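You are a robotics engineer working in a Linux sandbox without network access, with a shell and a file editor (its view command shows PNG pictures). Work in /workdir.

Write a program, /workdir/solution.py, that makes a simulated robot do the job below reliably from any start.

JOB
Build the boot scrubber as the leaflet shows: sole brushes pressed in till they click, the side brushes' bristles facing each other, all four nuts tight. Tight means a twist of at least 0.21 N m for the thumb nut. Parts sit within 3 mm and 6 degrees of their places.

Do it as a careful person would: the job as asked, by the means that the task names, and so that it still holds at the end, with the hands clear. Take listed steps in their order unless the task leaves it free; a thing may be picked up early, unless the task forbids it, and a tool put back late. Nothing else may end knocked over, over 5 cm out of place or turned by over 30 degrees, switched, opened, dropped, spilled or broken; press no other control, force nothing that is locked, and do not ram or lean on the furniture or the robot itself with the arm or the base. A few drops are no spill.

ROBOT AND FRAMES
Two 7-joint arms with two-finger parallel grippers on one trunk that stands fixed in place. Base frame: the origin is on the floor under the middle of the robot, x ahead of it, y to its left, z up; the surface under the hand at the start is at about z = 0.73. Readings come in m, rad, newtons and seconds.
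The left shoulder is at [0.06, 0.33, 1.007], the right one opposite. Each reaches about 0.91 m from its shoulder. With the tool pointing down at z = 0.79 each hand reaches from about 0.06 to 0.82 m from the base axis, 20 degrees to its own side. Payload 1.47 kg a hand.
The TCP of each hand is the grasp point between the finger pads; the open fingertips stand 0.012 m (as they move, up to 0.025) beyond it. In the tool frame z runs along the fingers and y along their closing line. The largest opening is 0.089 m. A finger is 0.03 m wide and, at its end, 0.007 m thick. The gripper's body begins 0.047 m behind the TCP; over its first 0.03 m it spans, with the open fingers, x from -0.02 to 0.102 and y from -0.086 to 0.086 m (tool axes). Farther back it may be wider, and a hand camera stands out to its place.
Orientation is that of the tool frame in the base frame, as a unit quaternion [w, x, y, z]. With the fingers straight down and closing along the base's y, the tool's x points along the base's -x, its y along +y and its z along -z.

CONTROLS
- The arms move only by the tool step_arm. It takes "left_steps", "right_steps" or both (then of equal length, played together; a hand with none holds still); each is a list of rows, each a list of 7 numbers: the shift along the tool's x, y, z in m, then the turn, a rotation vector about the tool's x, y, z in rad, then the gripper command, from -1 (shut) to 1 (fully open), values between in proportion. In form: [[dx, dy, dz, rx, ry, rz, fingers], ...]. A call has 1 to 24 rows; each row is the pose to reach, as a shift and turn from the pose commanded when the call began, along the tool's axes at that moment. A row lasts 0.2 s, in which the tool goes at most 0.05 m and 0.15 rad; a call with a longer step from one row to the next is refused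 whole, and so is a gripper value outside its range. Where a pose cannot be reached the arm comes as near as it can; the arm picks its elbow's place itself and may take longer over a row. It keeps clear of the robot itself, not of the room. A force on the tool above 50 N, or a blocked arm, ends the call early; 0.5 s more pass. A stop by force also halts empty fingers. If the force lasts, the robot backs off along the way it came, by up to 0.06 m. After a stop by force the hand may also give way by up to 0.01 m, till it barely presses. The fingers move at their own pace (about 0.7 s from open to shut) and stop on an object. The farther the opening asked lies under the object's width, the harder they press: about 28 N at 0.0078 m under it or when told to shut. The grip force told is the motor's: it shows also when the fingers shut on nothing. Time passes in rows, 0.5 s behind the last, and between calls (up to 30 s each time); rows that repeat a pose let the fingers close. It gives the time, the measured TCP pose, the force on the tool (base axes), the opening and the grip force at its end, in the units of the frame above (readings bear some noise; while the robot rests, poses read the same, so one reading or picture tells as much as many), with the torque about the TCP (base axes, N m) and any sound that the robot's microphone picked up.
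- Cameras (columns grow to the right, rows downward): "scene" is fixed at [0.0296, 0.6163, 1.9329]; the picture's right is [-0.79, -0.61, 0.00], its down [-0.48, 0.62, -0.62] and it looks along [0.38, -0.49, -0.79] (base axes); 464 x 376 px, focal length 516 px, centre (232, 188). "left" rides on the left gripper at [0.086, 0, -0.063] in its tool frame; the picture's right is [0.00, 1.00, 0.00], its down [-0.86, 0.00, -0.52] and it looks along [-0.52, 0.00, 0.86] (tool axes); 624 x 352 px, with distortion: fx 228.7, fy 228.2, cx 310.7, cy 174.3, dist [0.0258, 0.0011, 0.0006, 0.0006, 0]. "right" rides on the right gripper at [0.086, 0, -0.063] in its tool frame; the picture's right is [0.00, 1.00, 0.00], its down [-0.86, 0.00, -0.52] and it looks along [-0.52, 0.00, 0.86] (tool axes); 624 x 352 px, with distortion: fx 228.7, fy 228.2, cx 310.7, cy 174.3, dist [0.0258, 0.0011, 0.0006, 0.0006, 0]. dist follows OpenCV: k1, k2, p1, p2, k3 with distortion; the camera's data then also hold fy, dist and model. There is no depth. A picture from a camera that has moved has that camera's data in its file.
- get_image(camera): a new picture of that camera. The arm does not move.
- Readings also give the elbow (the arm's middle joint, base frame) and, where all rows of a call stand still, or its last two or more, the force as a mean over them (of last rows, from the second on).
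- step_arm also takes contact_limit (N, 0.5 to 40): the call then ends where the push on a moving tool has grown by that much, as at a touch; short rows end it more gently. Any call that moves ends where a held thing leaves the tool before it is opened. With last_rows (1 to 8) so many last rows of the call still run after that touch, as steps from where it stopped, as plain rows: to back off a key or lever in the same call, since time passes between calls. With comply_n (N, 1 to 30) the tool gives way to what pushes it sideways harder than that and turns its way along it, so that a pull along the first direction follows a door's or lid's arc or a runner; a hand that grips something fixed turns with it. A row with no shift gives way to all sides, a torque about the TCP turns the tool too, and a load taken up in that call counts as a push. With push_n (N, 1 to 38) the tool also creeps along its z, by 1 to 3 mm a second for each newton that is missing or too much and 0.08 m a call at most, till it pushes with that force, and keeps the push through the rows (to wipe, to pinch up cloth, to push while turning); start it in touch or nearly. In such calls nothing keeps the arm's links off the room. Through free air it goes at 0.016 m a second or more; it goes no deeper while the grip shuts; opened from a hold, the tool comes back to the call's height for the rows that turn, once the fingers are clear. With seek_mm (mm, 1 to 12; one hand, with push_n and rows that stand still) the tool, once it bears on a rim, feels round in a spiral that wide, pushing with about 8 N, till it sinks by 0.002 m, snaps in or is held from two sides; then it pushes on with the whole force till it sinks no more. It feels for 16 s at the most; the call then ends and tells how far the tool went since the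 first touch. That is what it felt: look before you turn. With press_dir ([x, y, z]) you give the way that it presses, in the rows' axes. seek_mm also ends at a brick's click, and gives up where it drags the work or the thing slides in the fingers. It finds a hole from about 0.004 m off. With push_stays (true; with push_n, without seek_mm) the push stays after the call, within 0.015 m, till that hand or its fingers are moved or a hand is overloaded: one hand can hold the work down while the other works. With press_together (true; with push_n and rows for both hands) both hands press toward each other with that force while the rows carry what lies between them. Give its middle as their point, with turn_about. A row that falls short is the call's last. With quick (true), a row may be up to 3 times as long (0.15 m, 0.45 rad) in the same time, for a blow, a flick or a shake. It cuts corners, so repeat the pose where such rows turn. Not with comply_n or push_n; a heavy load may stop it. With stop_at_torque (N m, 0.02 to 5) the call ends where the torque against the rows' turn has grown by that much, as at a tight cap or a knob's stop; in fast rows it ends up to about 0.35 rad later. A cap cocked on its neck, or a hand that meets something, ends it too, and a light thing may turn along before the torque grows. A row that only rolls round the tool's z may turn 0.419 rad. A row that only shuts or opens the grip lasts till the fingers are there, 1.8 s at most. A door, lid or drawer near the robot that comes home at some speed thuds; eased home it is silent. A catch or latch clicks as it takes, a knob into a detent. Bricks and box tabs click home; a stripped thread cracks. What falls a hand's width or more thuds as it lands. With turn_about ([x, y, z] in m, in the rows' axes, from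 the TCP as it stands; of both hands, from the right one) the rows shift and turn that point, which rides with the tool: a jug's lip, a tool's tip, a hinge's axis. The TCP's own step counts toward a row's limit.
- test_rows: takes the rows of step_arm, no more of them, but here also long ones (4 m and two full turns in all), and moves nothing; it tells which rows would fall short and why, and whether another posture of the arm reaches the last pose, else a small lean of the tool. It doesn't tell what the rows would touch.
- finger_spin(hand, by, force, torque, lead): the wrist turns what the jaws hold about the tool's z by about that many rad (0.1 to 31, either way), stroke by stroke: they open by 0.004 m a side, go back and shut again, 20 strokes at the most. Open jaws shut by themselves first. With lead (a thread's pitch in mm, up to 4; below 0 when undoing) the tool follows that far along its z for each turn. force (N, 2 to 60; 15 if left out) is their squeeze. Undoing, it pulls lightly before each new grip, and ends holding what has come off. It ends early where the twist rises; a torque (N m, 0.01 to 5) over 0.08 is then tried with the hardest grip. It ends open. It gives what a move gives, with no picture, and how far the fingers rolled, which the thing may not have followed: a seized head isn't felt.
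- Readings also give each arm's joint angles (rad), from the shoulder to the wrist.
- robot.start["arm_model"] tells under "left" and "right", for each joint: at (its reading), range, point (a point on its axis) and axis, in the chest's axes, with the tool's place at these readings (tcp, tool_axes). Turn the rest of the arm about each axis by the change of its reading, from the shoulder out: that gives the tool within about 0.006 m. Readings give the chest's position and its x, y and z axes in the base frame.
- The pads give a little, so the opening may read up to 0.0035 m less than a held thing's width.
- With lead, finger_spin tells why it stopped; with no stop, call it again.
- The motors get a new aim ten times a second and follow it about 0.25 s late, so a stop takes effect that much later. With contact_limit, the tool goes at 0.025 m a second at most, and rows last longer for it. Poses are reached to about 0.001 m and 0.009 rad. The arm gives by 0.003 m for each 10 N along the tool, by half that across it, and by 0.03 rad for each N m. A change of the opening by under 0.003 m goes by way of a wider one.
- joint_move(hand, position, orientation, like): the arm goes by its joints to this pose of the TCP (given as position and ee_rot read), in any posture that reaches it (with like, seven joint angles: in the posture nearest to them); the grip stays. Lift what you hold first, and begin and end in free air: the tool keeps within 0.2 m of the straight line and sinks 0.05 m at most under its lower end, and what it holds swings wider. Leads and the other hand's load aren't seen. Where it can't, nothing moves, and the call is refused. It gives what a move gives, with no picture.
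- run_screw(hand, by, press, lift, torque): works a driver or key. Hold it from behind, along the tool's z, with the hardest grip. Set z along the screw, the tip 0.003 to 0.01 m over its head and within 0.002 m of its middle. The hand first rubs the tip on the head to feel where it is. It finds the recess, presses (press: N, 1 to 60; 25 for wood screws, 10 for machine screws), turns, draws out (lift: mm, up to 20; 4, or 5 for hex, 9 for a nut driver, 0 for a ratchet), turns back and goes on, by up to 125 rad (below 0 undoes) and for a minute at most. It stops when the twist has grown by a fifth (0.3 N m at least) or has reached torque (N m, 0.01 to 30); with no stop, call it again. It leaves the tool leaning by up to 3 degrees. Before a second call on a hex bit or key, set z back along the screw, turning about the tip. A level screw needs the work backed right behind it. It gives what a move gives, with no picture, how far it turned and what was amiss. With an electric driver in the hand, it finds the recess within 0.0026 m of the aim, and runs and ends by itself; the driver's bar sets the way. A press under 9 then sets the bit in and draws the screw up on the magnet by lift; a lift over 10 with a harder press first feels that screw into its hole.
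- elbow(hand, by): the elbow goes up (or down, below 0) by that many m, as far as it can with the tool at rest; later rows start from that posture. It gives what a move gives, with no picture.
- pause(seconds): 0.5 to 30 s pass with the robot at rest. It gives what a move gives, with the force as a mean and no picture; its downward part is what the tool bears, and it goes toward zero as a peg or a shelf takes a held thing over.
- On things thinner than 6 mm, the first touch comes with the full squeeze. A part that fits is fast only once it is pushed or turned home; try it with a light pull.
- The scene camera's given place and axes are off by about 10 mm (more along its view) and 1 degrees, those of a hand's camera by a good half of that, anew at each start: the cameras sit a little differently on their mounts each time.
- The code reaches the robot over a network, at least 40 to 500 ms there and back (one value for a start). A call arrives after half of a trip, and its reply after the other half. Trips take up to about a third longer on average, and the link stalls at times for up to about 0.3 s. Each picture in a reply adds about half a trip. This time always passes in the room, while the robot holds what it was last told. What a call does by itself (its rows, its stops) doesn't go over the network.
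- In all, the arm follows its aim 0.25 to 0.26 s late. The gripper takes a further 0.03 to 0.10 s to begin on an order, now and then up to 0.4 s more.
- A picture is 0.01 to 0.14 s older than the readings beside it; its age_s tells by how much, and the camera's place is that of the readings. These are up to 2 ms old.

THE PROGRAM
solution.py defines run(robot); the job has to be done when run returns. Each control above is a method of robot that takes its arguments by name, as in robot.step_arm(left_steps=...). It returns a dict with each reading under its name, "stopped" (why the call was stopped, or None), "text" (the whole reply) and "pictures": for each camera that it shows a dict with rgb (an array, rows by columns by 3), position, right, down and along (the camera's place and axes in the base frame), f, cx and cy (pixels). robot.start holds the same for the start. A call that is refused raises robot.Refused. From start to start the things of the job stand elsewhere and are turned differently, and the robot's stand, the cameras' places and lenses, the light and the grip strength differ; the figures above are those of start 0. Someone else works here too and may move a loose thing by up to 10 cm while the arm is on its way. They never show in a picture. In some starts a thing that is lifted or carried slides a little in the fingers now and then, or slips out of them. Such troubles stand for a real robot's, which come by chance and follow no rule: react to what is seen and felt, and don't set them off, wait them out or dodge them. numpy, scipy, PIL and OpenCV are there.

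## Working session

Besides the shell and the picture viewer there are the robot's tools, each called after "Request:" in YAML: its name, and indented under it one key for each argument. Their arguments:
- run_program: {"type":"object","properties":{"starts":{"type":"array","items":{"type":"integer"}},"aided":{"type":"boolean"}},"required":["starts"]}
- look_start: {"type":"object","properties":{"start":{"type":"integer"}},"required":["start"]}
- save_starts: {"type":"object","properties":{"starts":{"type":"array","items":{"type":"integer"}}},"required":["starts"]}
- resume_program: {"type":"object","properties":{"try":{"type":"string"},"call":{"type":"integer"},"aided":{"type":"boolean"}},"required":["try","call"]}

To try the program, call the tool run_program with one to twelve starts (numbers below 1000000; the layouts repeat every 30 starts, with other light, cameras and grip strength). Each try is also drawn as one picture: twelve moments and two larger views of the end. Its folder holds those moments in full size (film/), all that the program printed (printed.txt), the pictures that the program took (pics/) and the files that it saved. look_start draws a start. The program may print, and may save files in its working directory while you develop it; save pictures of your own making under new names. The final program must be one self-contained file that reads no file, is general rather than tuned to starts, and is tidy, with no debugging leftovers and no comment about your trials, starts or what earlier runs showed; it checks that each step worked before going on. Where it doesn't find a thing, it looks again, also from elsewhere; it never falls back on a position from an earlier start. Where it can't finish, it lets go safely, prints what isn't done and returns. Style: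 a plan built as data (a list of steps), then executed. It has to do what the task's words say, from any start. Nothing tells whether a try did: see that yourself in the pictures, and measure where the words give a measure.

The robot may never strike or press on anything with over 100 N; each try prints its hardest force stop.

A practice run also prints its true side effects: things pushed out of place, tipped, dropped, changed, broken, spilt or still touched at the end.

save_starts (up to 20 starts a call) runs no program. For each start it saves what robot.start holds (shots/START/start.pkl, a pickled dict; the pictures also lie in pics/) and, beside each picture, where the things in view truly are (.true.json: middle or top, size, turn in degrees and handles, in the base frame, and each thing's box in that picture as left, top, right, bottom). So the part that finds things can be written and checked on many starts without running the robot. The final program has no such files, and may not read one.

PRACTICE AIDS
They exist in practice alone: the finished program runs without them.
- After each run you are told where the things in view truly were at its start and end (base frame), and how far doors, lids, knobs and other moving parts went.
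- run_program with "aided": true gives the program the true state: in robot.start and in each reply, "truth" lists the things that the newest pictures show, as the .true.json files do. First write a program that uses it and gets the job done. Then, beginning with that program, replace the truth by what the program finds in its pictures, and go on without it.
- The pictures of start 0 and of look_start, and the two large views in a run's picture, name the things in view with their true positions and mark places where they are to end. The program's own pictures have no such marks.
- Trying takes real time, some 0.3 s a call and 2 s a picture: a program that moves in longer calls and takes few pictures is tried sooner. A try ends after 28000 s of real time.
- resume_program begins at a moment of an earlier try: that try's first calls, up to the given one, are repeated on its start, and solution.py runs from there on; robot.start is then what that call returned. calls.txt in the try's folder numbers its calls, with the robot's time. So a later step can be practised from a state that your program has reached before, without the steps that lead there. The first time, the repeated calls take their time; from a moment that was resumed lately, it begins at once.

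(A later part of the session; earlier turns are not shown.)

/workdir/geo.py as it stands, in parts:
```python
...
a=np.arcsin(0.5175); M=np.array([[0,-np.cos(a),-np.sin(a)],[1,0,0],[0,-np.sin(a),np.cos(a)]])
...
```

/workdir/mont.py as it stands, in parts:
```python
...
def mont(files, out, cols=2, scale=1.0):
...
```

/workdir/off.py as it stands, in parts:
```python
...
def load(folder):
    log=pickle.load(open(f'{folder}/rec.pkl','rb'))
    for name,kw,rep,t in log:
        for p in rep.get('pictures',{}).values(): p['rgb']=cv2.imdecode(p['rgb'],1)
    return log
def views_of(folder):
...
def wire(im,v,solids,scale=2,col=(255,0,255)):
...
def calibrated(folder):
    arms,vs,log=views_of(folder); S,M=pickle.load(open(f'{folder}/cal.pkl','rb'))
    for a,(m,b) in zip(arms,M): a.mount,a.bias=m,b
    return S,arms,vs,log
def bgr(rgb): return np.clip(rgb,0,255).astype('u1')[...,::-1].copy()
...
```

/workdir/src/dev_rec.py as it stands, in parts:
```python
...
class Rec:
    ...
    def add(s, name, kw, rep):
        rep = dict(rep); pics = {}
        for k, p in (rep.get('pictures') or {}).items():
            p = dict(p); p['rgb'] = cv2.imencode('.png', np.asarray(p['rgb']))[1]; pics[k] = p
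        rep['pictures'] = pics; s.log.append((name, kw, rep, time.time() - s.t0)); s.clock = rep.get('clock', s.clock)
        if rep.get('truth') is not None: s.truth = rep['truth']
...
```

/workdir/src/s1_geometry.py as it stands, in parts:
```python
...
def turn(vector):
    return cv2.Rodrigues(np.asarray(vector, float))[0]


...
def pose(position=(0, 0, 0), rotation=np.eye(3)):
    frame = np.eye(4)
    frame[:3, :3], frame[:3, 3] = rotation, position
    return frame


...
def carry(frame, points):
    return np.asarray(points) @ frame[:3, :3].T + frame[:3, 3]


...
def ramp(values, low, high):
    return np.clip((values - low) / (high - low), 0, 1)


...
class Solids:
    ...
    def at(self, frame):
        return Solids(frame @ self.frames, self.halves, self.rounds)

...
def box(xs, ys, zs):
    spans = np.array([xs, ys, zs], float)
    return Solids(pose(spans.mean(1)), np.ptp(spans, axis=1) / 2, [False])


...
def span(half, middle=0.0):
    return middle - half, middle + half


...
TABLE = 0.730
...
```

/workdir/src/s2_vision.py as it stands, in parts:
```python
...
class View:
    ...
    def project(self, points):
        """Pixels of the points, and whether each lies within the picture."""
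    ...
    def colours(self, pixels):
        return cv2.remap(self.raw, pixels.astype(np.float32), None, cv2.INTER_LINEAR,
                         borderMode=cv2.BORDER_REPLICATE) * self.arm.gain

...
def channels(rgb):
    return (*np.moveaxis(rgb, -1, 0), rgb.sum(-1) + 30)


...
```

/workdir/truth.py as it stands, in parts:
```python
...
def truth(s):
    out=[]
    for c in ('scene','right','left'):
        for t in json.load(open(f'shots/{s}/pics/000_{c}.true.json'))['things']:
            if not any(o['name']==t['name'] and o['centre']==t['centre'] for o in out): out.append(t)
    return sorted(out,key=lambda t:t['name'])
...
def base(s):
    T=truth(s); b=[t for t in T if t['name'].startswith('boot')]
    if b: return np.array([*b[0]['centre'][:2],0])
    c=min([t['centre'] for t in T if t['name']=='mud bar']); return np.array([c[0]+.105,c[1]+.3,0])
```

```bash
cd /workdir; cat src/s5_plan.py; cat build.py; cat src/dev_rec.py; cat src/dev_collect.py
```

```text
# --------------------------------------------------------------------------------- the plan

@dataclass(eq=False)
class Step:
    text: str
    kind: Kind
    seat: np.ndarray    # the part's final pose in the station's frame
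    rise: float         # how far above that it meets the walls or the studs
    proud: float = 0.0  # how far above it the part is let go, to be screwed down


def seat_at(x, y, height, yaw=0.0):
    return pose([x, y, PLATE + height], turn(yaw * Z))


def corner(x, y):
    return ('far ' if x > 0 else 'near ') + ('left' if y > 0 else 'right')


PLAN = (
    [Step(f'sole brush in the {name} pocket', SOLE, seat_at(POCKETS[index], 0, 0, np.pi / 2), 0.008)
     for name, index in (('far', 2), ('near', 0), ('middle', 1))]
    + [Step(f'mud bar in the {name} slot', BAR, seat_at(x, 0, 0, np.pi / 2), 0.020)
       for name, x in zip(('near', 'far'), SLOTS)]
    + [Step(f'sleeve on the {corner(x, y)} stud', SLEEVE, seat_at(x, y, 0), 0.099) for x, y in STUDS]
    + [Step(f'{name} side brush on its studs', SIDE, seat_at(0, y, 0.045, yaw), 0.054)
       for name, y, yaw in (('left', 0.092, np.pi), ('right', -0.092, 0.0))]
    + [Step(f'thumb nut tight on the {corner(x, y)} stud', NUT, seat_at(x, y, 0.085), 0.014, 0.008) for x, y in STUDS])


# ----------------------------------------------------------------------------------- grasps

@dataclass(eq=False)
class Grasp:
    tool: np.ndarray  # in the part's frame
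    cost: float
    is_straight: bool


def grasps_of(kind, height, depths, offsets, pitches, yaws=(0.0,)):
    """Ways to pinch a part at some height, the fingertips reaching `depth` past that point."""
    grasps = []
    for depth, offset, pitch, yaw in itertools.product(depths, offsets, pitches, yaws):
        along, aside = (0, offset) if kind.is_round else (offset, 0)
        tool = (pose([along, kind.middle[1], height], downward(yaw, pitch))
                @ pose([aside, 0, depth - fingertip(kind.width)]))
        cost = 100 * (depths[0] - depth) + (60 if kind.is_round else 20) * abs(offset) + 2 * abs(pitch)
        if kind.solids.distance(carry(tool, HAND_SKIN)).min() > 0.004:
            grasps.append(Grasp(tool, cost + 0.1 * (pitch < 0), pitch == 0 and aside == 0))
    return sorted(grasps, key=lambda grasp: grasp.cost)


def either_way(*values):
    return [0.0] + [sign * value for value in values for sign in (1, -1)]


GRASPS = {
    SOLE: grasps_of(SOLE, 0.012, (0.008, 0.003), either_way(0.006, 0.012, 0.025), either_way(0.15, 0.3)),
    BAR: grasps_of(BAR, 0.036, (0.010,), either_way(0.02), either_way(0.2, 0.4)),
    SLEEVE: grasps_of(SLEEVE, 0.039, (0.007,), either_way(0.008), either_way(0.25, 0.5, 0.8, 1.0)),
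    SIDE: grasps_of(SIDE, 0.028, (0.010, 0.004), either_way(0.02, 0.04), either_way(0.2), (0.0, np.pi)),
    NUT: grasps_of(NUT, 0.0105, (0.0065, 0.004), either_way(0.008), either_way(0.3, 0.6, 0.8, 1.0))}
LOOK_BACK = 0.07


def alike(kind, frame):
    """The poses in which the part fills the same place."""
    count = 12 if kind.is_round else 1 if kind is SIDE else 2
    return [frame @ spin(2 * np.pi * k / count * Z) for k in range(count)]


def clearance(solids, points):
    return solids.distance(points).min()


@dataclass(eq=False)
class Move:
    """An arm takes a part with a grasp and brings it to a goal, given in the station's frame."""
    arm: Arm
    part: Part
    grasp: Grasp
    opening: float
    goal: np.ndarray
    is_final: bool
    cost: float


class Planner:
    """Chooses the part, the arm and the grasp for a step, by way of a free spot if need be."""

    def __init__(self, arms, station, fixed, loose):
        self.arms, self.station, self.fixed, self.loose = arms, station, fixed, loose
        self.floors = FLOORS.at(station)
        self.known = {}

    def obstacles(self, without=None):
        return self.fixed + bundle(part.solids for part in self.loose if part is not without)

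    def stance(self, arm, tool, kind, obstacles, away, rooms):
        """The cost of gripping at a pose and the room to leave beside each finger, or None.

        The hand must also be able to draw back by the shift `away`.
        """
        stretches = [arm.chain.stretch(frame) for frame in (tool, shifted(tool, away))]
        if min(stretches) < 0.14 or max(stretches) > 0.64:
            return None
        obstacles, shut = obstacles.near(tool[:3, 3], 0.32), carry(tool, finger_skin(kind.width))
        body = carry(tool, HAND_SKIN)
        if clearance(self.floors, np.r_[shut, body]) < 0.0012:
            return None
        close = obstacles.near(tool[:3, 3], 0.13)
        free = min(clearance(obstacles, body) - 0.002, clearance(close, shut))
        if free < 0.0015:
            return None
        best = None
        for room in rooms:
            opened = carry(tool, finger_skin(min(kind.width + 2 * room, OPEN)))
            left = min(free, clearance(close, opened), clearance(self.floors, opened) + 0.006)
            if len(rooms) > 1:
                left = min(left, room)
            if best and left <= best[0]:
                continue
            best = left, room
            if left >= 0.008:
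                break
        if best[0] < 0.0015 or any(arm.chain.solve(frame, 0.12) is None for frame in (tool, shifted(tool, away))):
            return None
        strain = ramp(max(stretches), 0.58, 0.64) + ramp(min(stretches), 0.22, 0.14)
        return 2 * ramp(best[0], 0.008, 0.0015) ** 2 + 0.5 * strain, best[1]

    def best_stance(self, arm, grasp, kind, frames, obstacles, away, rooms):
        """The cheapest stance among like poses of a part: its cost, its room and that pose."""
        def outlook(frame):
            tool = frame @ grasp.tool
            return 0.15 * (1 + tool[:2, 0] @ unit(self.station[:2, 3] - tool[:2, 3] + 1e-6))

        best = None
        for frame in sorted(frames, key=outlook):
            if best and outlook(frame) >= best[0]:
                break
            tool = frame @ grasp.tool
            stance = self.stance(arm, tool, kind, obstacles, -LOOK_BACK * tool[:3, 2] if away is None else away, rooms)
            if stance and (not best or stance[0] + outlook(frame) < best[0]):
                best = stance[0] + outlook(frame), stance[1], frame
        return best

    def taking(self, arm, grasp, part, lifted):
        key = arm, grasp, part
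            self.known[key] = self.best_stance(arm, grasp, part.kind, alike(part.kind, part.pose), self.obstacles(lifted),
                                               None, (0.012, 0.008, 0.0055, 0.004, 0.003))

    def leaving(self, arm, grasp, place, rise, lifted):
        key = arm, grasp, place, rise
            self.known[key] = self.best_stance(arm, grasp, place.kind, alike(place.kind, place.pose),
                                               self.obstacles(lifted), (rise + 0.014) * Z, (0.003,))

    def move(self, part, place, rise, is_final, lifted, limit=np.inf):
        """The cheapest way to bring a part to a place in one go, or None."""
        best = None
        for grasp, arm in itertools.product(GRASPS[part.kind], self.arms):
            if grasp.cost + 0.2 >= limit:
                break
            if is_final and part.kind is NUT and not grasp.is_straight:
                continue
            if max(length(thing.middle[:2] - arm.chain.shoulder[:2]) for thing in (part, place)) > 0.85:
                continue
            end = self.leaving(arm, grasp, place, rise, lifted)
            start = end and grasp.cost + end[0] < limit and self.taking(arm, grasp, part, lifted)
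            if start and grasp.cost + start[0] + end[0] < limit:
                limit = grasp.cost + start[0] + end[0]
                best = Move(arm, Part(part.kind, start[2]), grasp, part.kind.width + 2 * start[1],
                            inverse(self.station) @ end[2], is_final, limit)
        return best

    def free_spots(self, kind, lifted=None):
        """Places on the board for a part, those that both arms reach well coming first."""
        obstacles, spots = self.obstacles(lifted), []
        yaws = (0.0,) if kind.is_round else np.pi / 2 * np.arange(1, 5 if kind is SIDE else 3)
        for x, y, yaw in itertools.product((-0.176, -0.13, -0.07, 0.0, 0.07), np.arange(-0.39, 0.4, 0.03), yaws):
            frame = self.station @ pose([x, y, BOARD], turn(yaw * Z)) @ pose(-kind.middle * [1, 1, 0])
            points = carry(frame, kind.skin[::3])
            rim = points + 0.008 * unit((points - carry(frame, kind.middle)) * [1, 1, 0])
            if (floor_height(self.station, rim) == BOARD).all():
                room = clearance(obstacles.near(frame[:3, 3], 0.16), points)
                if room > 0.012:
                    reach = max(length(frame[:2, 3] - arm.chain.shoulder[:2]) for arm in self.arms)
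                    spots.append((reach + 0.2 * ramp(room, 0.035, 0.012), Part(kind, frame)))
        return [spot for _, spot in sorted(spots, key=lambda entry: entry[0])]

    def choose(self, step):
        parts = [part for part in self.loose if part.kind is step.kind]
        seat = Part(step.kind, shifted(self.station @ step.seat, step.proud * Z))
        best = source = None
        for part in parts:
            move = self.move(part, seat, step.rise - step.proud, True, part, best.cost if best else np.inf)
            if move:
                best, source = move, part
        limit = best.cost - 1.5 if best else np.inf
        for spot in self.free_spots(step.kind)[:30] if limit > 1.5 else []:
            onward = self.move(spot, seat, step.rise - step.proud, True, None, limit)
            for part in parts if onward else []:
                move = self.move(part, spot, 0.0, False, part, limit - onward.cost)
                if move:
                    best, source, limit = move, part, move.cost + onward.cost - 0.5
        if best is None:
            raise Setback(f'no {step.kind.name} was found that a hand can take')
        return best, source
import sys
core=['s1_geometry','s2_vision','s3_arm','s4_parts','s5_plan','s6_work']
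import os
def text(names): return ''.join(open(f'/workdir/src/{n}.py').read() for n in names if os.path.exists(f'/workdir/src/{n}.py'))
open('/workdir/core.py','w').write(text(core))
if __name__=='__main__' and len(sys.argv)>1:
    open('/workdir/solution.py','w').write(text(core+[a for a in sys.argv[1:] if a!='final']))


# ---- development only: records all calls
import pickle, time
np.set_printoptions(suppress=True, linewidth=200, precision=4)
class Rec:
    def __init__(s, robot):
        s.r = robot; s.start = robot.start; s.Refused = robot.Refused; s.log = []; s.t0 = time.time(); s.clock = 0
        s.truth = robot.start.get('truth'); s.add('start', {}, robot.start)
    def add(s, name, kw, rep):
        rep = dict(rep); pics = {}
        for k, p in (rep.get('pictures') or {}).items():
            p = dict(p); p['rgb'] = cv2.imencode('.png', np.asarray(p['rgb']))[1]; pics[k] = p
        rep['pictures'] = pics; s.log.append((name, kw, rep, time.time() - s.t0)); s.clock = rep.get('clock', s.clock)
        if rep.get('truth') is not None: s.truth = rep['truth']
    def note(s, *a): s.log.append(('note', a, {}, time.time() - s.t0))
    def save(s): pickle.dump(s.log, open('rec.pkl', 'wb'))
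    def __getattr__(s, name):
        def f(**kw):
            try: rep = getattr(s.r, name)(**kw)
            except s.Refused as e:
                s.log.append((name, kw, {'refused': str(e), 'pictures': {}}, time.time() - s.t0)); raise
            s.add(name, kw, rep); return rep
        return f
def run(robot):
    rec = Rec(robot)
    try: collect(rec)
    finally: rec.save()
def within(arm, x, y, z, far):
    d = np.array([x, y]) - arm.chain.shoulder[:2]
    return np.r_[arm.chain.shoulder[:2] + unit(d) * np.clip(length(d), 0.27, far), z]
def collect(robot):
    T = robot.start['truth']; c = min(t['centre'] for t in T if t['name'] == 'mud bar'); B = np.array([c[0] + .105, c[1] + .3, 0])
    arms = [Arm(robot, n) for n in ('left', 'right')]
    def go(a, t, tag=None):
        q = a.chain.solve(t)
        if q is None: print('no ik', tag, t[:3, 3]); return
        a.swing(t, q)
        if tag: robot.note(tag); robot.get_image(camera=a.name)
    def park(a):
        go(a, pose([0.30, a.side * 0.42, 1.02], downward(a.side * -2.2 + np.pi * 0, 0.0)), 'park')
    H = np.pi / 2
    for a in arms:
        d = np.array([0.30, a.side * .40, 1.02]); go(a, pose(d, downward(0 if False else a.side * H)))
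    for a in arms:
        p = within(a, B[0], B[1], 0.93, 0.66); az = np.arctan2(*(p - a.chain.shoulder)[1::-1])
        for k in range(4): go(a, pose(p, downward(az + a.side * (0.6 + k * 1.7))), 'cal')
        for dx, dy, yaw, pitch in ((0.03, 0.10, -H, 0.3), (-0.08, 0.38, -H, 0.3), (0.08, 0.31, H, 0.3), (-0.2, 0.08, H, 0.3), (-0.2, 0.33, H, 0.3)):
            go(a, pose(within(a, B[0] + dx, B[1] + a.side * dy, 1.0, 0.62), downward(a.side * yaw, pitch)), 'survey')
        go(a, pose([0.30, a.side * .40, 1.02], downward(a.side * H)), 'park')
```

```bash
cd /workdir; cat off.py; cat t_cal.py; cat t_parts.py; cat t_plan.py; cat truth.py; (python t_cal.py > /tmp/cal.out 2>&1 &)
```

```text
import build
from core import *
import pickle,glob,time
from mont import mont
np.set_printoptions(suppress=True,linewidth=200,precision=4)
def load(folder):
    log=pickle.load(open(f'{folder}/rec.pkl','rb'))
    for name,kw,rep,t in log:
        for p in rep.get('pictures',{}).values(): p['rgb']=cv2.imdecode(p['rgb'],1)
    return log
def views_of(folder):
    log=load(folder)
    class R: start=log[0][2]
    arms=[Arm(R,n) for n in ('left','right')]; out=[]; tag='start'
    for i,(name,kw,rep,t) in enumerate(log):
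        if name=='note': tag=kw[0]; continue
        if 'left_position' in rep:
            for a in arms: a.read(rep)
        for a in arms:
            if a.name in rep['pictures']:
                v=View(a,rep['pictures'][a.name],arms[0].solids()+arms[1].solids()); v.tag=tag; v.truth=rep.get('truth'); v.i=i; v.gap=a.gap; out.append(v)
    for a in arms:
        a.gain=white_balance([v for v in out if v.arm is a and v.tag in('cal','start')])
    View.rgb=property(lambda v:v.raw*v.arm.gain)
    return arms,out,log
def draw(v,items,scale=2,reach=.002):
    im=cv2.resize(np.clip(v.rgb,0,255).astype('u1')[...,::-1],None,fx=scale,fy=scale,interpolation=cv2.INTER_CUBIC)
    for edges,T,own,others in items:
        P,g,o,w=v.match(edges,T,reach,own,others)
        if not len(P): continue
        for u,oo in zip(v.project(P)[0],o):
            cv2.circle(im,tuple(np.round(((u+.5)*scale-.5)*16).astype(int)),12,(0,0,255) if np.isnan(oo) else (0,255,0) if abs(oo)<1 else (0,255,255),-1,cv2.LINE_AA,4)
    return im
def wire(im,v,solids,scale=2,col=(255,0,255)):
    for F,h in zip(solids.frames,solids.halves):
        C=np.array(list(itertools.product((-1,1),repeat=3)))
        for a,b in itertools.combinations(C,2):
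            if np.abs(a-b).sum()==2:
                u,ok=v.project(carry(F,np.linspace(a,b,8)*h))
                for k in range(7):
                    if ok[k] and ok[k+1]: cv2.line(im,tuple(((u[k]+.5)*scale-.5).round().astype(int)),tuple(((u[k+1]+.5)*scale-.5).round().astype(int)),col,1,cv2.LINE_AA)
    return im
def calibrated(folder):
    arms,vs,log=views_of(folder); S,M=pickle.load(open(f'{folder}/cal.pkl','rb'))
    for a,(m,b) in zip(arms,M): a.mount,a.bias=m,b
    return S,arms,vs,log
def bgr(rgb): return np.clip(rgb,0,255).astype('u1')[...,::-1].copy()
def crop(v,P,items,half=.03,size=380):
    u,ok=v.project(P[None]); u=u[0]; r=half*v.focal[0]/carry(inverse(v.camera),P)[2]; k=size/2/r
    M=np.array([[k,0,size/2-k*u[0]],[0,k,size/2-k*u[1]]]); im=cv2.warpAffine(bgr(v.rgb),M,(size,size),flags=cv2.INTER_CUBIC)
    for edges,T,own,others in items:
        Q,g,o,w=v.match(edges,T,.002,own,others)
        if len(Q):
            for q,oo in zip(v.project(Q)[0]@M[:,:2].T+M[:,2],o):
                cv2.circle(im,tuple(np.round(q*16).astype(int)),24,(255,0,255) if np.isnan(oo) else (0,255,0) if abs(oo)<1 else (0,255,255),-1,cv2.LINE_AA,4)
    return im
NAME={'sole brush':'sole brush','mud bar':'mud bar','sleeve':'spacer sleeve','side brush':'side brush','thumb nut':'thumb nut'}
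from off import *
from truth import base
import sys
for s in range(12):
    arms,vs,log=views_of(f'runs/008_start{s}'); t=time.time()
    S=find_plate([v for v in vs if v.tag=='start']); t1=time.time()-t
    Ss=[calibrate(a,[v for v in vs if v.tag=='cal' and v.arm is a],[v for v in vs if v.tag in('survey','start') and v.arm is a],S) for a in arms]
    S2=between(*Ss,.5)
    print(s,'fine',((S2[:3,3]-base(s))*1e3).round(2),[(turn_of(x)[2]*1e3).round(1).item() for x in Ss],'bias',((Ss[0]-Ss[1])[:3,3]*1e3).round(2),'t %.1f %.1f'%(t1,time.time()-t))
    for a in arms:
        d=inverse(CAMERA)@a.mount; E=[];A=[]
        for v in vs:
            if v.arm is a and v.tag in('cal','survey'):
                F,sc,n=fit([v],BASE_EDGES,S2,np.array([0,0,PLATE]),stiffness_of([.01,.01,1e-6,1e-6,1e-6,.05]),(.002,.001),others=STUD_SOLIDS.at(S2))
                if n>100: E.append(((F[:2,3]-S2[:2,3])*1e3).round(1).tolist()); A.append(sc)
        print('    ',(d[:3,3]*1e3).round(1),(turn_of(d)*1e3).round(1),E,round(min(A),2))
    pickle.dump((S2,[(a.mount,a.bias) for a in arms]),open(f'runs/008_start{s}/cal.pkl','wb'))
from off import *
from truth import truth,base
import sys
for s in map(int,sys.argv[1:]):
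    S,arms,vs,log=calibrated(f'runs/008_start{s}'); T=truth(s)
    sv=[v for v in vs if v.tag in('survey','cal')]; t=time.time(); print('== start',s); ims=[]
    for k in KINDS:
        out=[]
        for p in find_parts(k,k.count,sv,S,STUD_SOLIDS.at(S)):
            tt=min((x for x in T if x['name']==NAME[k.name]),key=lambda x:length(p.middle-x['centre'])); e=(p.middle-tt['centre']-S[:3,3]+base(s))*1e3
            out.append('[%.2f '%(p.score)+('e%.1f,%.1f,%.1f T%.0f/%.0f]'%(*e,np.degrees(p.tilt),tt['tilt']) if length(e)<30 else 'FALSE]'))
        print('  ',k.name[:6],' '.join(out),'%.0fs'%(time.time()-t),'MISSING' if len(out)<k.count else '')
from off import *
from truth import truth,base,start
import sys
def parts_of(s):
    out=[]
    for k in KINDS:
        for t in truth(s):
            if t['name']==NAME[k.name]:
                R=turn(Z*np.radians(t['yaw']-(90 if k is SIDE or (k is BAR and t['size'][1]>.1) else 0)))
                if k.is_round: R=np.eye(3)
                if t['tilt'] and k is NUT: R=turn(-np.radians(t['tilt'])*Y)
                out.append(Part(k,pose(t['centre'],R)@pose(-k.middle)))
    return out
if __name__=='__main__':
  for s in map(int,sys.argv[1:]):
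    class R: start=start(s)
    arms=[Arm(R,n) for n in ('left','right')]; S=pose(base(s)); loose=parts_of(s); fitted=Solids(); out=[]; t=time.time()
    for step in PLAN:
        for _ in range(3):
            P=Planner(arms,S,(FITTINGS+STUD_SOLIDS+SURROUNDINGS+fitted).at(S)+TRUNK,loose)
            try: m,src=P.choose(step)
            except Setback as e: out.append('FAIL('+step.text+')'); break
            loose.remove(src); out.append('%s%s%.1f'%(step.kind.name[:2] if _==0 else '>',m.arm.name[0].upper(),m.cost))
            if m.is_final: fitted=fitted+step.kind.solids.at(step.seat); break
            loose.append(Part(step.kind,S@m.goal))
    print(s,len(parts_of(s)),base(s)[:2],' '.join(out).replace(' >','>'),'%.0fs'%(time.time()-t),flush=True)
import json, pickle, numpy as np
def truth(s):
    out=[]
    for c in ('scene','right','left'):
        for t in json.load(open(f'shots/{s}/pics/000_{c}.true.json'))['things']:
            if not any(o['name']==t['name'] and o['centre']==t['centre'] for o in out): out.append(t)
    return sorted(out,key=lambda t:t['name'])
def start(s): return pickle.load(open(f'shots/{s}/start.pkl','rb'))
if __name__=='__main__':
  for s in range(30):
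    d=start(s)
    print('==',s,d['left_position'],d['right_position'],d['chest position'],len(truth(s)))
    last=None
    for t in truth(s):
        if t['name']!=last: print('\n  ' if last else '  ',t['name'][:6],end=' ',sep=''); last=t['name']
        c=t['centre']
        print(f"({c[0]*1000:.0f},{c[1]*1000:.0f},{c[2]*1000:.0f}",end='')
        if t['name'] not in('thumb nut','spacer sleeve'): print(f" y{t['yaw']:.0f}",end='')
        print(f" T{t['tilt']})" if t['tilt'] else ')',end='')
    print()
def base(s):
    T=truth(s); b=[t for t in T if t['name'].startswith('boot')]
    if b: return np.array([*b[0]['centre'][:2],0])
    c=min([t['centre'] for t in T if t['name']=='mud bar']); return np.array([c[0]+.105,c[1]+.3,0])
```

View /workdir/start0/pics/000_scene.png

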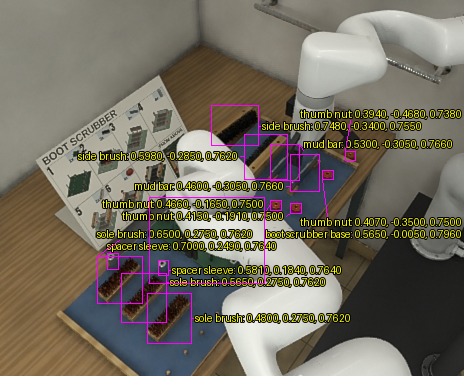

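```bash
cd /workdir; python - <<'E'
from truth import *
for s in range(30):
    b=base(s); print(s,b[:2].round(3),end=' ')
    for t in truth(s):
        if t['name'] in('side brush',) or (t['name']=='thumb nut' and (t['tilt'] or t['centre'][2]<.745)) or (t['name']=='spacer sleeve' and t['centre'][2]<.76):
            c=(np.array(t['centre'])-b)*1000
            print(f"{t['name'][:2]}({c[0]:.0f},{c[1]:.0f},{c[2]:.0f}"+(f" y{t['yaw']:.0f}" if t['name'][1]=='i' else '')+(f" T{t['tilt']})" if t['tilt'] else ')'),end=' ')
    print()
E
sleep 100; cat /tmp/cal.out | cut -c1-150 | grep fine
```

```text
0 [ 0.565 -0.005] si(33,-280,762 y0) si(183,-335,755 y173 T14) th(-171,-463,738) 
1 [0.515 0.045] si(33,-280,762 y0) si(187,-323,758 y73 T5) sp(-225,116,752) th(-230,-386,738) 
2 [ 0.465 -0.155] si(33,-280,762 y0) si(202,-336,757 y-126 T4) sp(-226,406,752) 
3 [0.565 0.045] si(33,-280,762 y0) si(169,-342,759 y-39 T7) sp(-232,167,752) th(-226,42,740 T25) 
4 [ 0.465 -0.055] si(33,-280,762 y0) si(119,-280,762 y0) sp(-231,228,752) th(-211,-462,738) th(-233,-248,744 T90) 
5 [ 0.465 -0.105] si(35,-291,762 y-170) si(212,-271,757 y-97 T4) sp(-234,124,752) th(-228,-73,740 T21) 
6 [ 0.465 -0.105] si(10,-291,762 y-1) si(138,-326,762 y-159) th(-120,-470,738) 
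7 [0.565 0.045] si(33,-280,762 y0) si(189,-339,758 y-86 T5) sp(-225,297,752) 
8 [ 0.565 -0.155] si(33,-280,762 y0) si(171,-313,759 y-51 T7) sp(-232,320,752) th(-231,-370,744 T90) 
9 [ 0.565 -0.155] si(33,-280,762 y0) si(123,-250,762 y-178) sp(-226,285,752) th(-230,-31,738) 
10 [0.465 0.045] si(33,-280,762 y0) si(173,-315,759 y94 T6) sp(-232,447,752) th(-166,-474,738) 
11 [ 0.465 -0.055] si(-189,-38,762 y-174) si(164,-339,760 y131 T6) 
12 [ 0.565 -0.055] si(33,-280,762 y0) si(163,-328,759 y-25 T10) sp(-229,397,752) th(-104,-464,738) 
13 [ 0.465 -0.005] si(40,-288,762 y3) si(119,-280,762 y0) sp(-231,270,752) sp(-227,218,752) 
14 [ 0.465 -0.055] si(31,-262,762 y-171) si(160,-335,760 y24 T10) sp(-233,392,752) 
15 [ 0.515 -0.055] si(33,-280,762 y0) si(184,-343,758 y123 T5) sp(-231,243,752) th(-199,-482,738) 
16 [0.565 0.045] si(33,-280,762 y0) si(188,-349,758 y73 T5) sp(-230,378,752) th(-163,-470,738) th(-227,-147,740 T24) th(-215,-464,738) 
17 [ 0.515 -0.005] si(24,-323,762 y-8) si(184,-295,758 y66 T6) sp(-228,165,752) th(-226,-247,741 T24) th(-224,-176,744 T61) th(-106,-468,738) 
18 [ 0.515 -0.105] si(33,-280,762 y0) si(119,-280,762 y0) sp(-233,325,752) th(-226,-276,740 T24) th(-129,-479,738) 
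19 [ 0.515 -0.105] si(33,-280,762 y0) si(119,-280,762 y0) sp(-231,381,752) sp(-225,341,752) th(-143,-470,738) 
20 [0.565 0.045] si(33,-280,762 y0) si(184,-342,758 y-69 T5) sp(-235,195,752) th(-177,-471,738) 
21 [ 0.465 -0.005] si(53,-258,762 y-172) si(200,-331,757 y121 T4) th(-214,-475,738) 
22 [0.515 0.095] si(33,-280,762 y0) si(162,-342,760 y43 T8) sp(-233,312,752) sp(-227,197,752) th(-106,-457,738) 
23 [ 0.515 -0.005] si(20,-279,762 y-177) si(158,-315,760 y-41 T8) sp(-232,-84,752) th(-226,103,741 T25) th(-226,-382,740 T24) 
24 [ 0.515 -0.005] si(33,-280,762 y0) si(172,-307,759 y68 T6) th(-160,-475,738) 
25 [ 0.615 -0.005] si(33,-280,762 y0) si(172,-282,759 y-68 T6) sp(-228,449,752) sp(-228,96,752) th(-227,-238,740 T23) 
26 [ 0.515 -0.055] si(33,-280,762 y0) si(119,-280,762 y0) sp(-230,442,752) th(-182,-459,738) 
27 [0.465 0.045] si(33,-280,762 y0) si(210,-307,756 y-45 T5) th(-231,-190,744 T90) th(-107,-456,738) 
28 [ 0.515 -0.055] si(33,-280,762 y0) si(176,-356,759 y81 T6) th(-230,-372,744 T90) 
29 [ 0.515 -0.005] si(33,-280,762 y0) si(116,-307,762 y-6) sp(-228,101,752) sp(-233,409,752) th(-235,-412,738) th(-230,-248,744 T90) 
```

```bash
cd /workdir; cat t_leaf.py; cat mont.py; cat /tmp/cal.out | cut -c1-150 | grep fine; python - <<'E'
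from off import *
arms,vs,log=views_of('runs/008_start5')
ims=[bgr(v.rgb) for v in vs if v.tag=='survey' ]
mont_=np.vstack([np.hstack(ims[i:i+2]) for i in (0,2,5,7)])
cv2.imwrite('v/a.png',mont_)
E
```

```text
from geo import *
from truth import *
xr,xl,br,bl=pickle.load(open('cal0.pkl','rb'))
def ray(c,u,v):
    d=np.array(c['along'])+np.array(c['right'])*(u-c['cx'])/c['f']+np.array(c['down'])*(v-c['cy'])/c['f']; return np.array(c['position']),d
def hit(c,u,v,ax,val):
    p,d=ray(c,u,v); return p+d*(val-p[ax])/d[ax]
c=start(0)['pictures']['scene']
bl_=hit(c,195/2,503/2,2,.732); print('0 bottom left',bl_)
print('top left',hit(c,73/2,320/2,1,bl_[1]), 'top right',hit(c,319/2,75,1,bl_[1]-.40))
for z in (.85,.9,.95): print(z,hit(c,73/2,320/2,2,z),hit(c,319/2,75,2,z))
c=start(21)['pictures']['scene']
br_=hit(c,(1472-928)/2,105,2,.732); print('21 bottom right',br_)
for z in (.85,.9,.95): print(z,hit(c,(1137-928)/2,10,2,z),hit(c,(1479-928)/2,1.5,2,z))
print('wall',hit(c,(1815-928)/2,262,2,.73),hit(c,(1770-928)/2,10,2,.73))
c=start(0)['pictures']['scene']; print('wall0',hit(c,790/2,267/2,2,.73),hit(c,400/2,90/2,2,.73))
for y in (-.62,-.66,-.7): print(hit(c,880/2,163/2,1,y),hit(c,512/2,12/2,1,y))
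# leaflet bottom edge in all starts: white mask in the hand pictures, on the table plane
import cv2
from mont import mont
ims=[]
for s in range(30):
    B=base(s); c=start(s)['pictures']['scene']
    xs=np.arange(.45,-.35,-.004); ys=np.arange(.6,-.85,-.004)
    P=np.stack(np.broadcast_arrays(xs[:,None]+B[0],ys[None]+B[1],.73),-1); Q=(P-c['position'])@np.c_[c['right'],c['down'],c['along']]
    im=cv2.remap(c['rgb'][...,::-1].copy(),(Q[...,0]/Q[...,2]*c['f']+c['cx']).astype('f4'),(Q[...,1]/Q[...,2]*c['f']+c['cy']).astype('f4'),1)
    for x in (.17,.2): cv2.line(im,(0,int((.45-x)/.004)),(400,int((.45-x)/.004)),(0,0,255))
    for y in (.25,-.25,-.62): cv2.line(im,(int((.6-y)/.004),0),(int((.6-y)/.004),300),(0,0,255))
    ims.append(im)
mont(ims,'v/a.png',5,1)
import sys, cv2, numpy as np
def mont(files, out, cols=2, scale=1.0):
    ims=[cv2.imread(f) if isinstance(f,str) else f for f in files]
    ims=[cv2.resize(i,None,fx=scale,fy=scale,interpolation=cv2.INTER_CUBIC) for i in ims]
    h=max(i.shape[0] for i in ims); w=max(i.shape[1] for i in ims)
    rows=(len(ims)+cols-1)//cols
    M=np.zeros((rows*h,cols*w,3),np.uint8)
    for k,i in enumerate(ims):
        M[(k//cols)*h:(k//cols)*h+i.shape[0],(k%cols)*w:(k%cols)*w+i.shape[1]]=i
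    cv2.imwrite(out,M)
if __name__=='__main__':
    mont(sys.argv[4:],sys.argv[1],int(sys.argv[2]),float(sys.argv[3]))
0 fine [0.15 0.15 0.  ] [1.7, -0.2] bias [0.04 0.14 0.  ] t 0.4 8.8
1 fine [-0.33  0.44  0.  ] [-0.5, -0.1] bias [ 0.04 -0.3  -0.  ] t 0.4 7.4
2 fine [ 0.35  0.11 -0.  ] [0.1, -0.5] bias [-0.1   0.02  0.  ] t 0.5 7.0
3 fine [-0.29  0.17  0.  ] [0.5, -0.5] bias [0.05 0.07 0.  ] t 0.4 7.1
4 fine [0.1 0.4 0. ] [-0.3, 0.3] bias [0.09 0.31 0.  ] t 0.6 8.5
5 fine [-0.06  0.26 -0.  ] [0.9, 0.1] bias [0.14 0.02 0.  ] t 0.6 10.4
6 fine [-0.07  0.22  0.  ] [0.5, 0.1] bias [-0.12 -0.09  0.  ] t 0.6 8.1
7 fine [ 0.1  -0.13  0.  ] [-0.4, -0.8] bias [-0.33  0.14  0.  ] t 0.4 6.8
8 fine [ 0.19 -0.09  0.  ] [0.7, 1.2] bias [0.12 0.09 0.  ] t 0.5 9.1
9 fine [ 0.26 -0.04  0.  ] [0.8, 0.8] bias [-0.19  0.03  0.  ] t 0.5 7.3
10 fine [-0.06  0.26 -0.  ] [0.6, 0.4] bias [-0.01  0.04 -0.  ] t 0.5 8.4
11 fine [ 0.04  0.47 -0.  ] [-0.1, -1.4] bias [-0.03  0.02  0.  ] t 0.5 9.0
```

View /workdir/v/a.png

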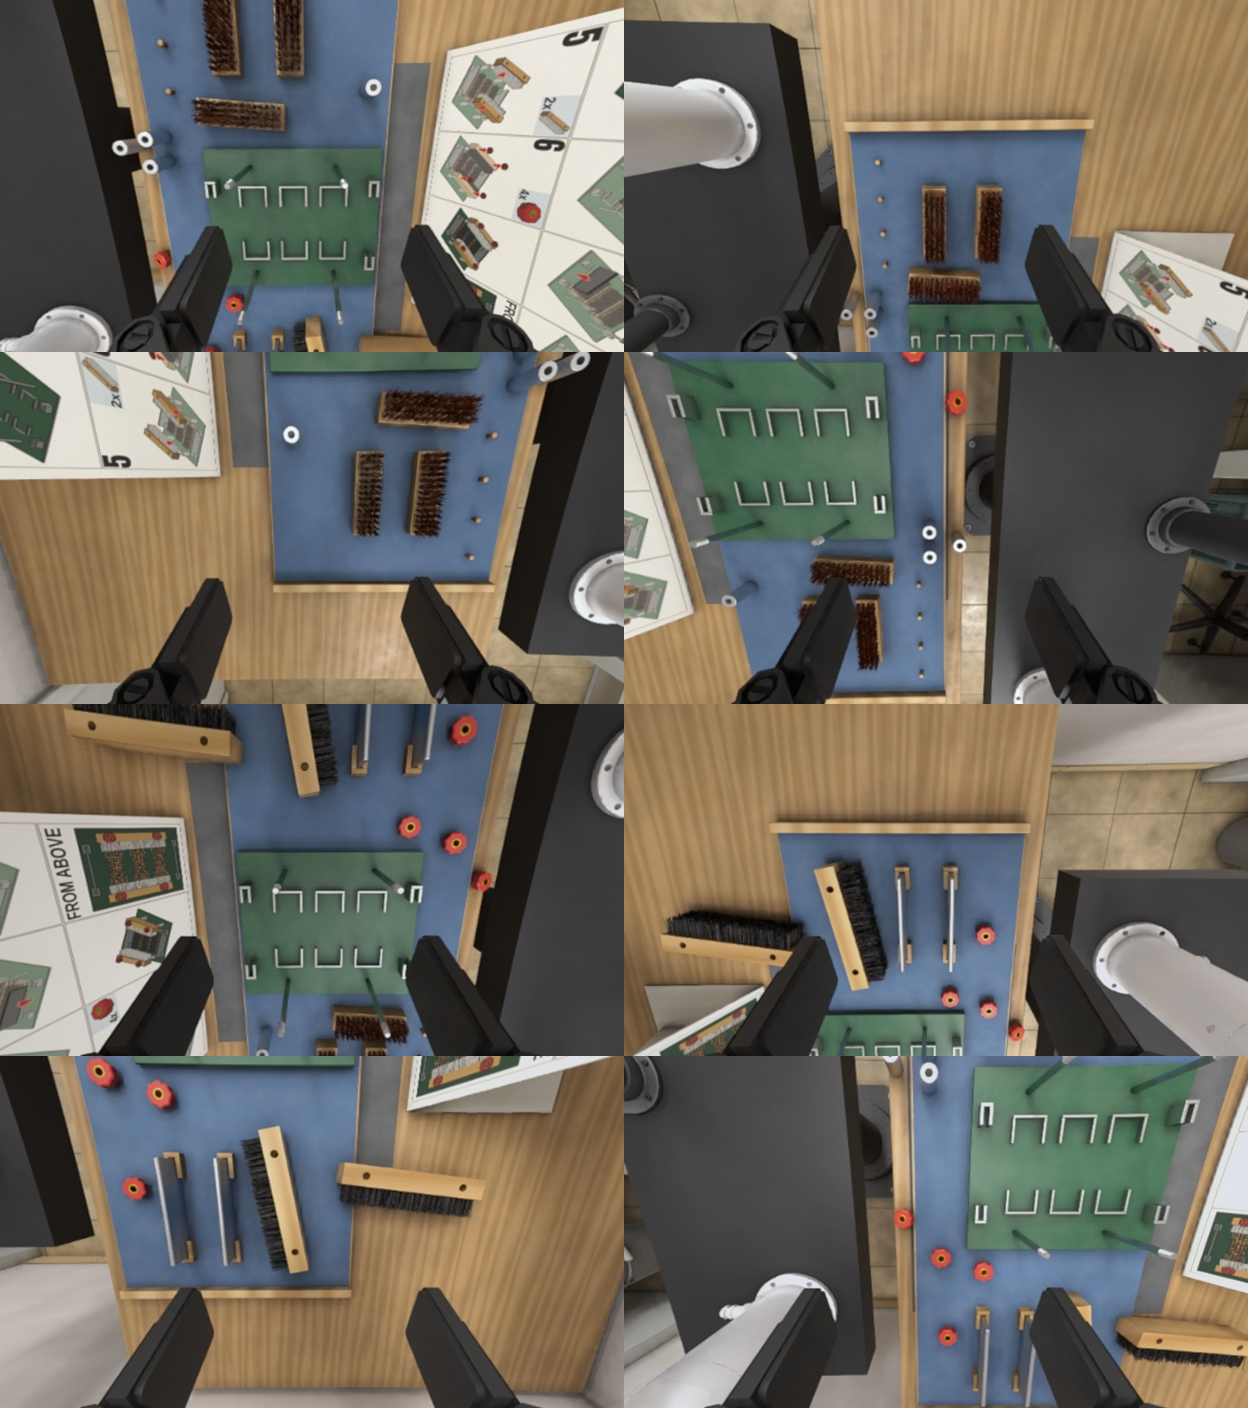

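```bash
cd /workdir; cat > t_leaf2.py <<'E'
from off import *
from scipy.optimize import minimize
def white(rgb):
    r,g,b,t=channels(rgb); return ramp(rgb.min(-1),110,150)*ramp(np.abs(r-b)/t,0.12,0.07)
def frame(p): return pose([p[0],p[1],TABLE],turn(p[2]*Z)@turn(p[3]*Y))
def score(p,S,vs,m):
    W,H=p[4],p[5]; u=np.linspace(-1,1,25)
    def ring(d):
        w=W/2+d
        return np.r_[np.c_[0*u,u*(W/2-.01),0*u-d],np.c_[0*u,u*(W/2-.01),0*u+H+d],np.c_[0*u,0*u+w,H/2+u*(H/2-.01)],np.c_[0*u,0*u-w,H/2+u*(H/2-.01)]]
    F=S@frame(p); tot=0
    for v in vs:
        a,ia=v.project(carry(F,ring(-m))); b,ib=v.project(carry(F,ring(m))); ok=ia&ib
        tot+=((white(v.colours(a[None]))-white(v.colours(b[None])))[0]*ok).sum()
    return tot
ims=[]
for s in range(12):
    S,arms,vs,log=calibrated(f'runs/008_start{s}')
    best=max(((score([x,y,a,.384,.42,.30],S,vs,.008),x,y,a) for x in np.arange(.14,.25,.015) for y in np.arange(-.09,.1,.015) for a in np.arange(-.24,.25,.06)))
    p=np.array([*best[1:],.384,.42,.30])
    for m in (.008,.004,.002):
        r=minimize(lambda p:-score(p,S,vs,m),p,method='Nelder-Mead',options=dict(initial_simplex=np.r_[[p],p+np.diag([m,m,4*m,4*m,2*m,2*m])],maxfev=300)); p=r.x
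    print(s,p,-r.fun,flush=True)
    if s in(0,5,7):
        for v in [v for v in vs if v.tag in('survey','start')]:
            if v.i in [w.i for w in vs if w.tag=='survey'][:1]+[w.i for w in vs if w.tag=='survey'][5:6]:
                ims.append(wire(bgr(v.rgb),v,box(span(.001),span(p[4]/2),(0,p[5])).at(S@frame(p)),1))
mont(ims,'v/a.png',2,1)
E
python t_leaf2.py
```

```text
0 [ 0.1965  0.0373 -0.0579  0.5958  0.4261  0.1686] 370.31304931640625
1 [ 0.2034  0.0218 -0.1124  0.4802  0.4234  0.1668] 546.8367309570312
2 [ 0.209  -0.0031 -0.0619  0.4796  0.4237  0.1673] 582.3533325195312
3 [ 0.201   0.0428 -0.1059  0.4785  0.4236  0.1699] 505.9058837890625
4 [ 0.1904 -0.0425 -0.0778  0.4814  0.4239  0.1732] 503.5831604003906
5 [ 0.2181  0.0436 -0.0208  0.4804  0.4232  0.1731] 583.7933959960938
6 [ 0.2186  0.039  -0.1174  0.4716  0.4236  0.1297] 575.2067260742188
7 [0.2024 0.0135 0.1521 0.4914 0.4224 0.1674] 425.7333984375
8 [0.2149 0.0152 0.1579 0.658  0.4259 0.0212] 514.6867065429688
9 [0.2226 0.0134 0.1682 0.4963 0.4232 0.1387] 416.4685974121094
10 [ 0.2209 -0.0009  0.1738  0.4804  0.4236  0.1665] 484.2988586425781
11 [ 0.2046  0.0233 -0.0862  0.4784  0.4231  0.1734] 543.6525268554688
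```

View /workdir/v/a.png

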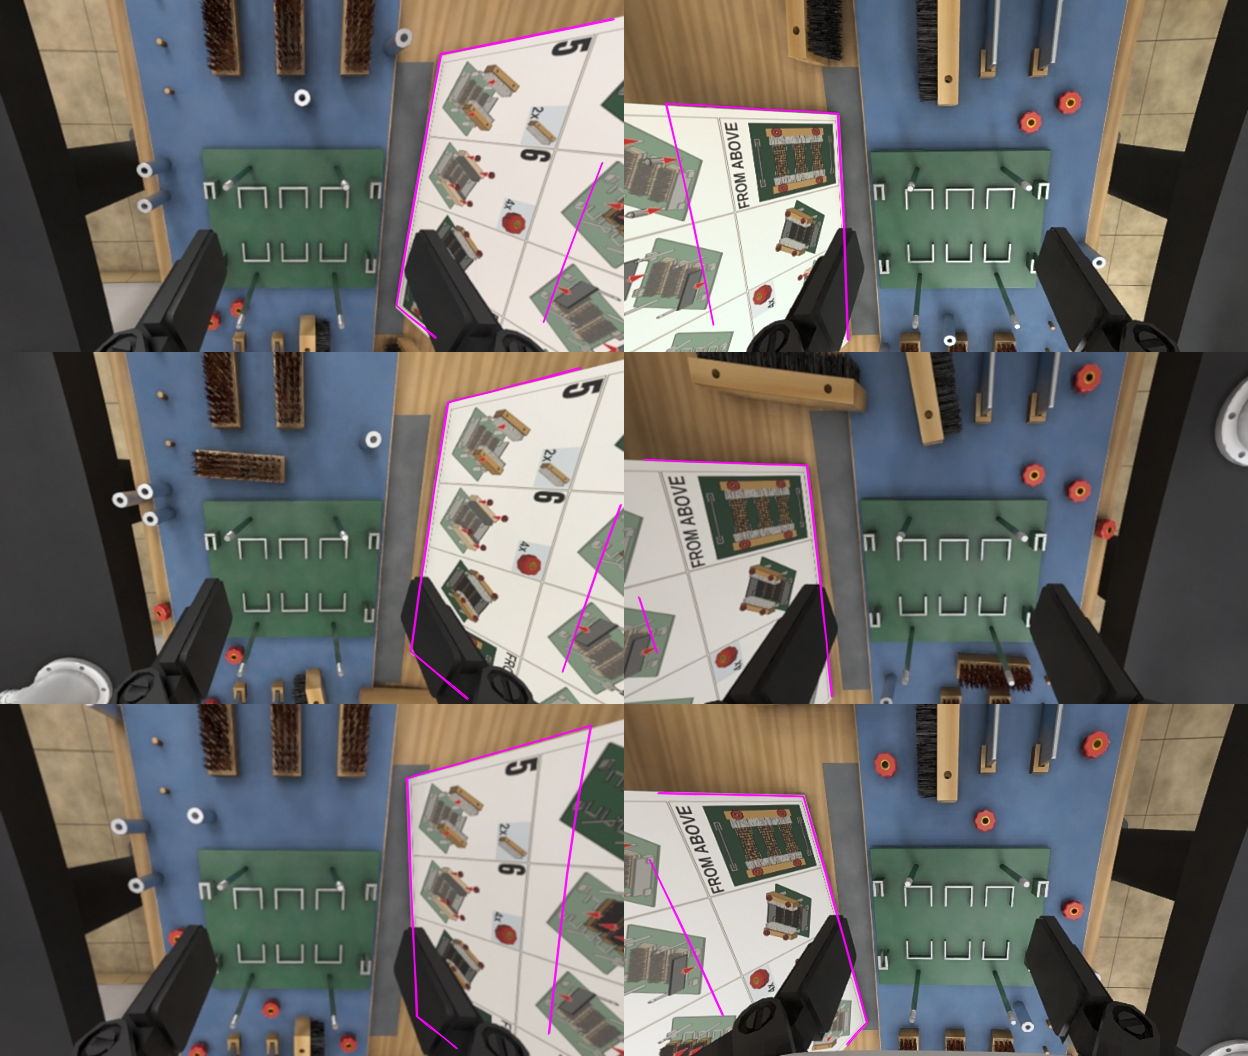

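```bash
cd /workdir; ls runs | tr '\n' ' '; echo; python - <<'E'
from off import *
import glob
for f in sorted(glob.glob('runs/00[5-7]_*'))[:6]:
    try: log=load(f)
    except Exception as e: print(f,e); continue
    print(f,len(log))
    seen=set()
    for name,kw,rep,t in log:
        if name=='note': continue
        key=(name,tuple(k for k in kw if 'steps' not in k),(rep.get('stopped') or '')[:30],tuple(rep['pictures']))
        if key not in seen and f.endswith(('0','3')):
            seen.add(key); print('   ',name,{k:v for k,v in kw.items() if 'steps' not in k and k not in('position','orientation','like','press_dir')},tuple(rep['pictures']),'|',rep.get('stopped'),'|',[l for l in rep.get('text','').splitlines() if not l.startswith(('left_','right_','clock','chest','left ','right '))][:3] if name=='finger_spin' else '')
E
```

```text
003_start20 004_start0 005_start0 005_start17 005_start8 006_start0 007_start19 007_start24 007_start28 007_start4 008_start0 008_start1 008_start10 008_start11 008_start2 008_start3 008_start4 008_start5 008_start6 008_start7 008_start8 008_start9 
runs/005_start0 [Errno 2] No such file or directory: 'runs/005_start0/rec.pkl'
runs/005_start17 [Errno 2] No such file or directory: 'runs/005_start17/rec.pkl'
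runs/005_start8 [Errno 2] No such file or directory: 'runs/005_start8/rec.pkl'
runs/006_start0 [Errno 2] No such file or directory: 'runs/006_start0/rec.pkl'
runs/007_start19 [Errno 2] No such file or directory: 'runs/007_start19/rec.pkl'
runs/007_start24 [Errno 2] No such file or directory: 'runs/007_start24/rec.pkl'
```

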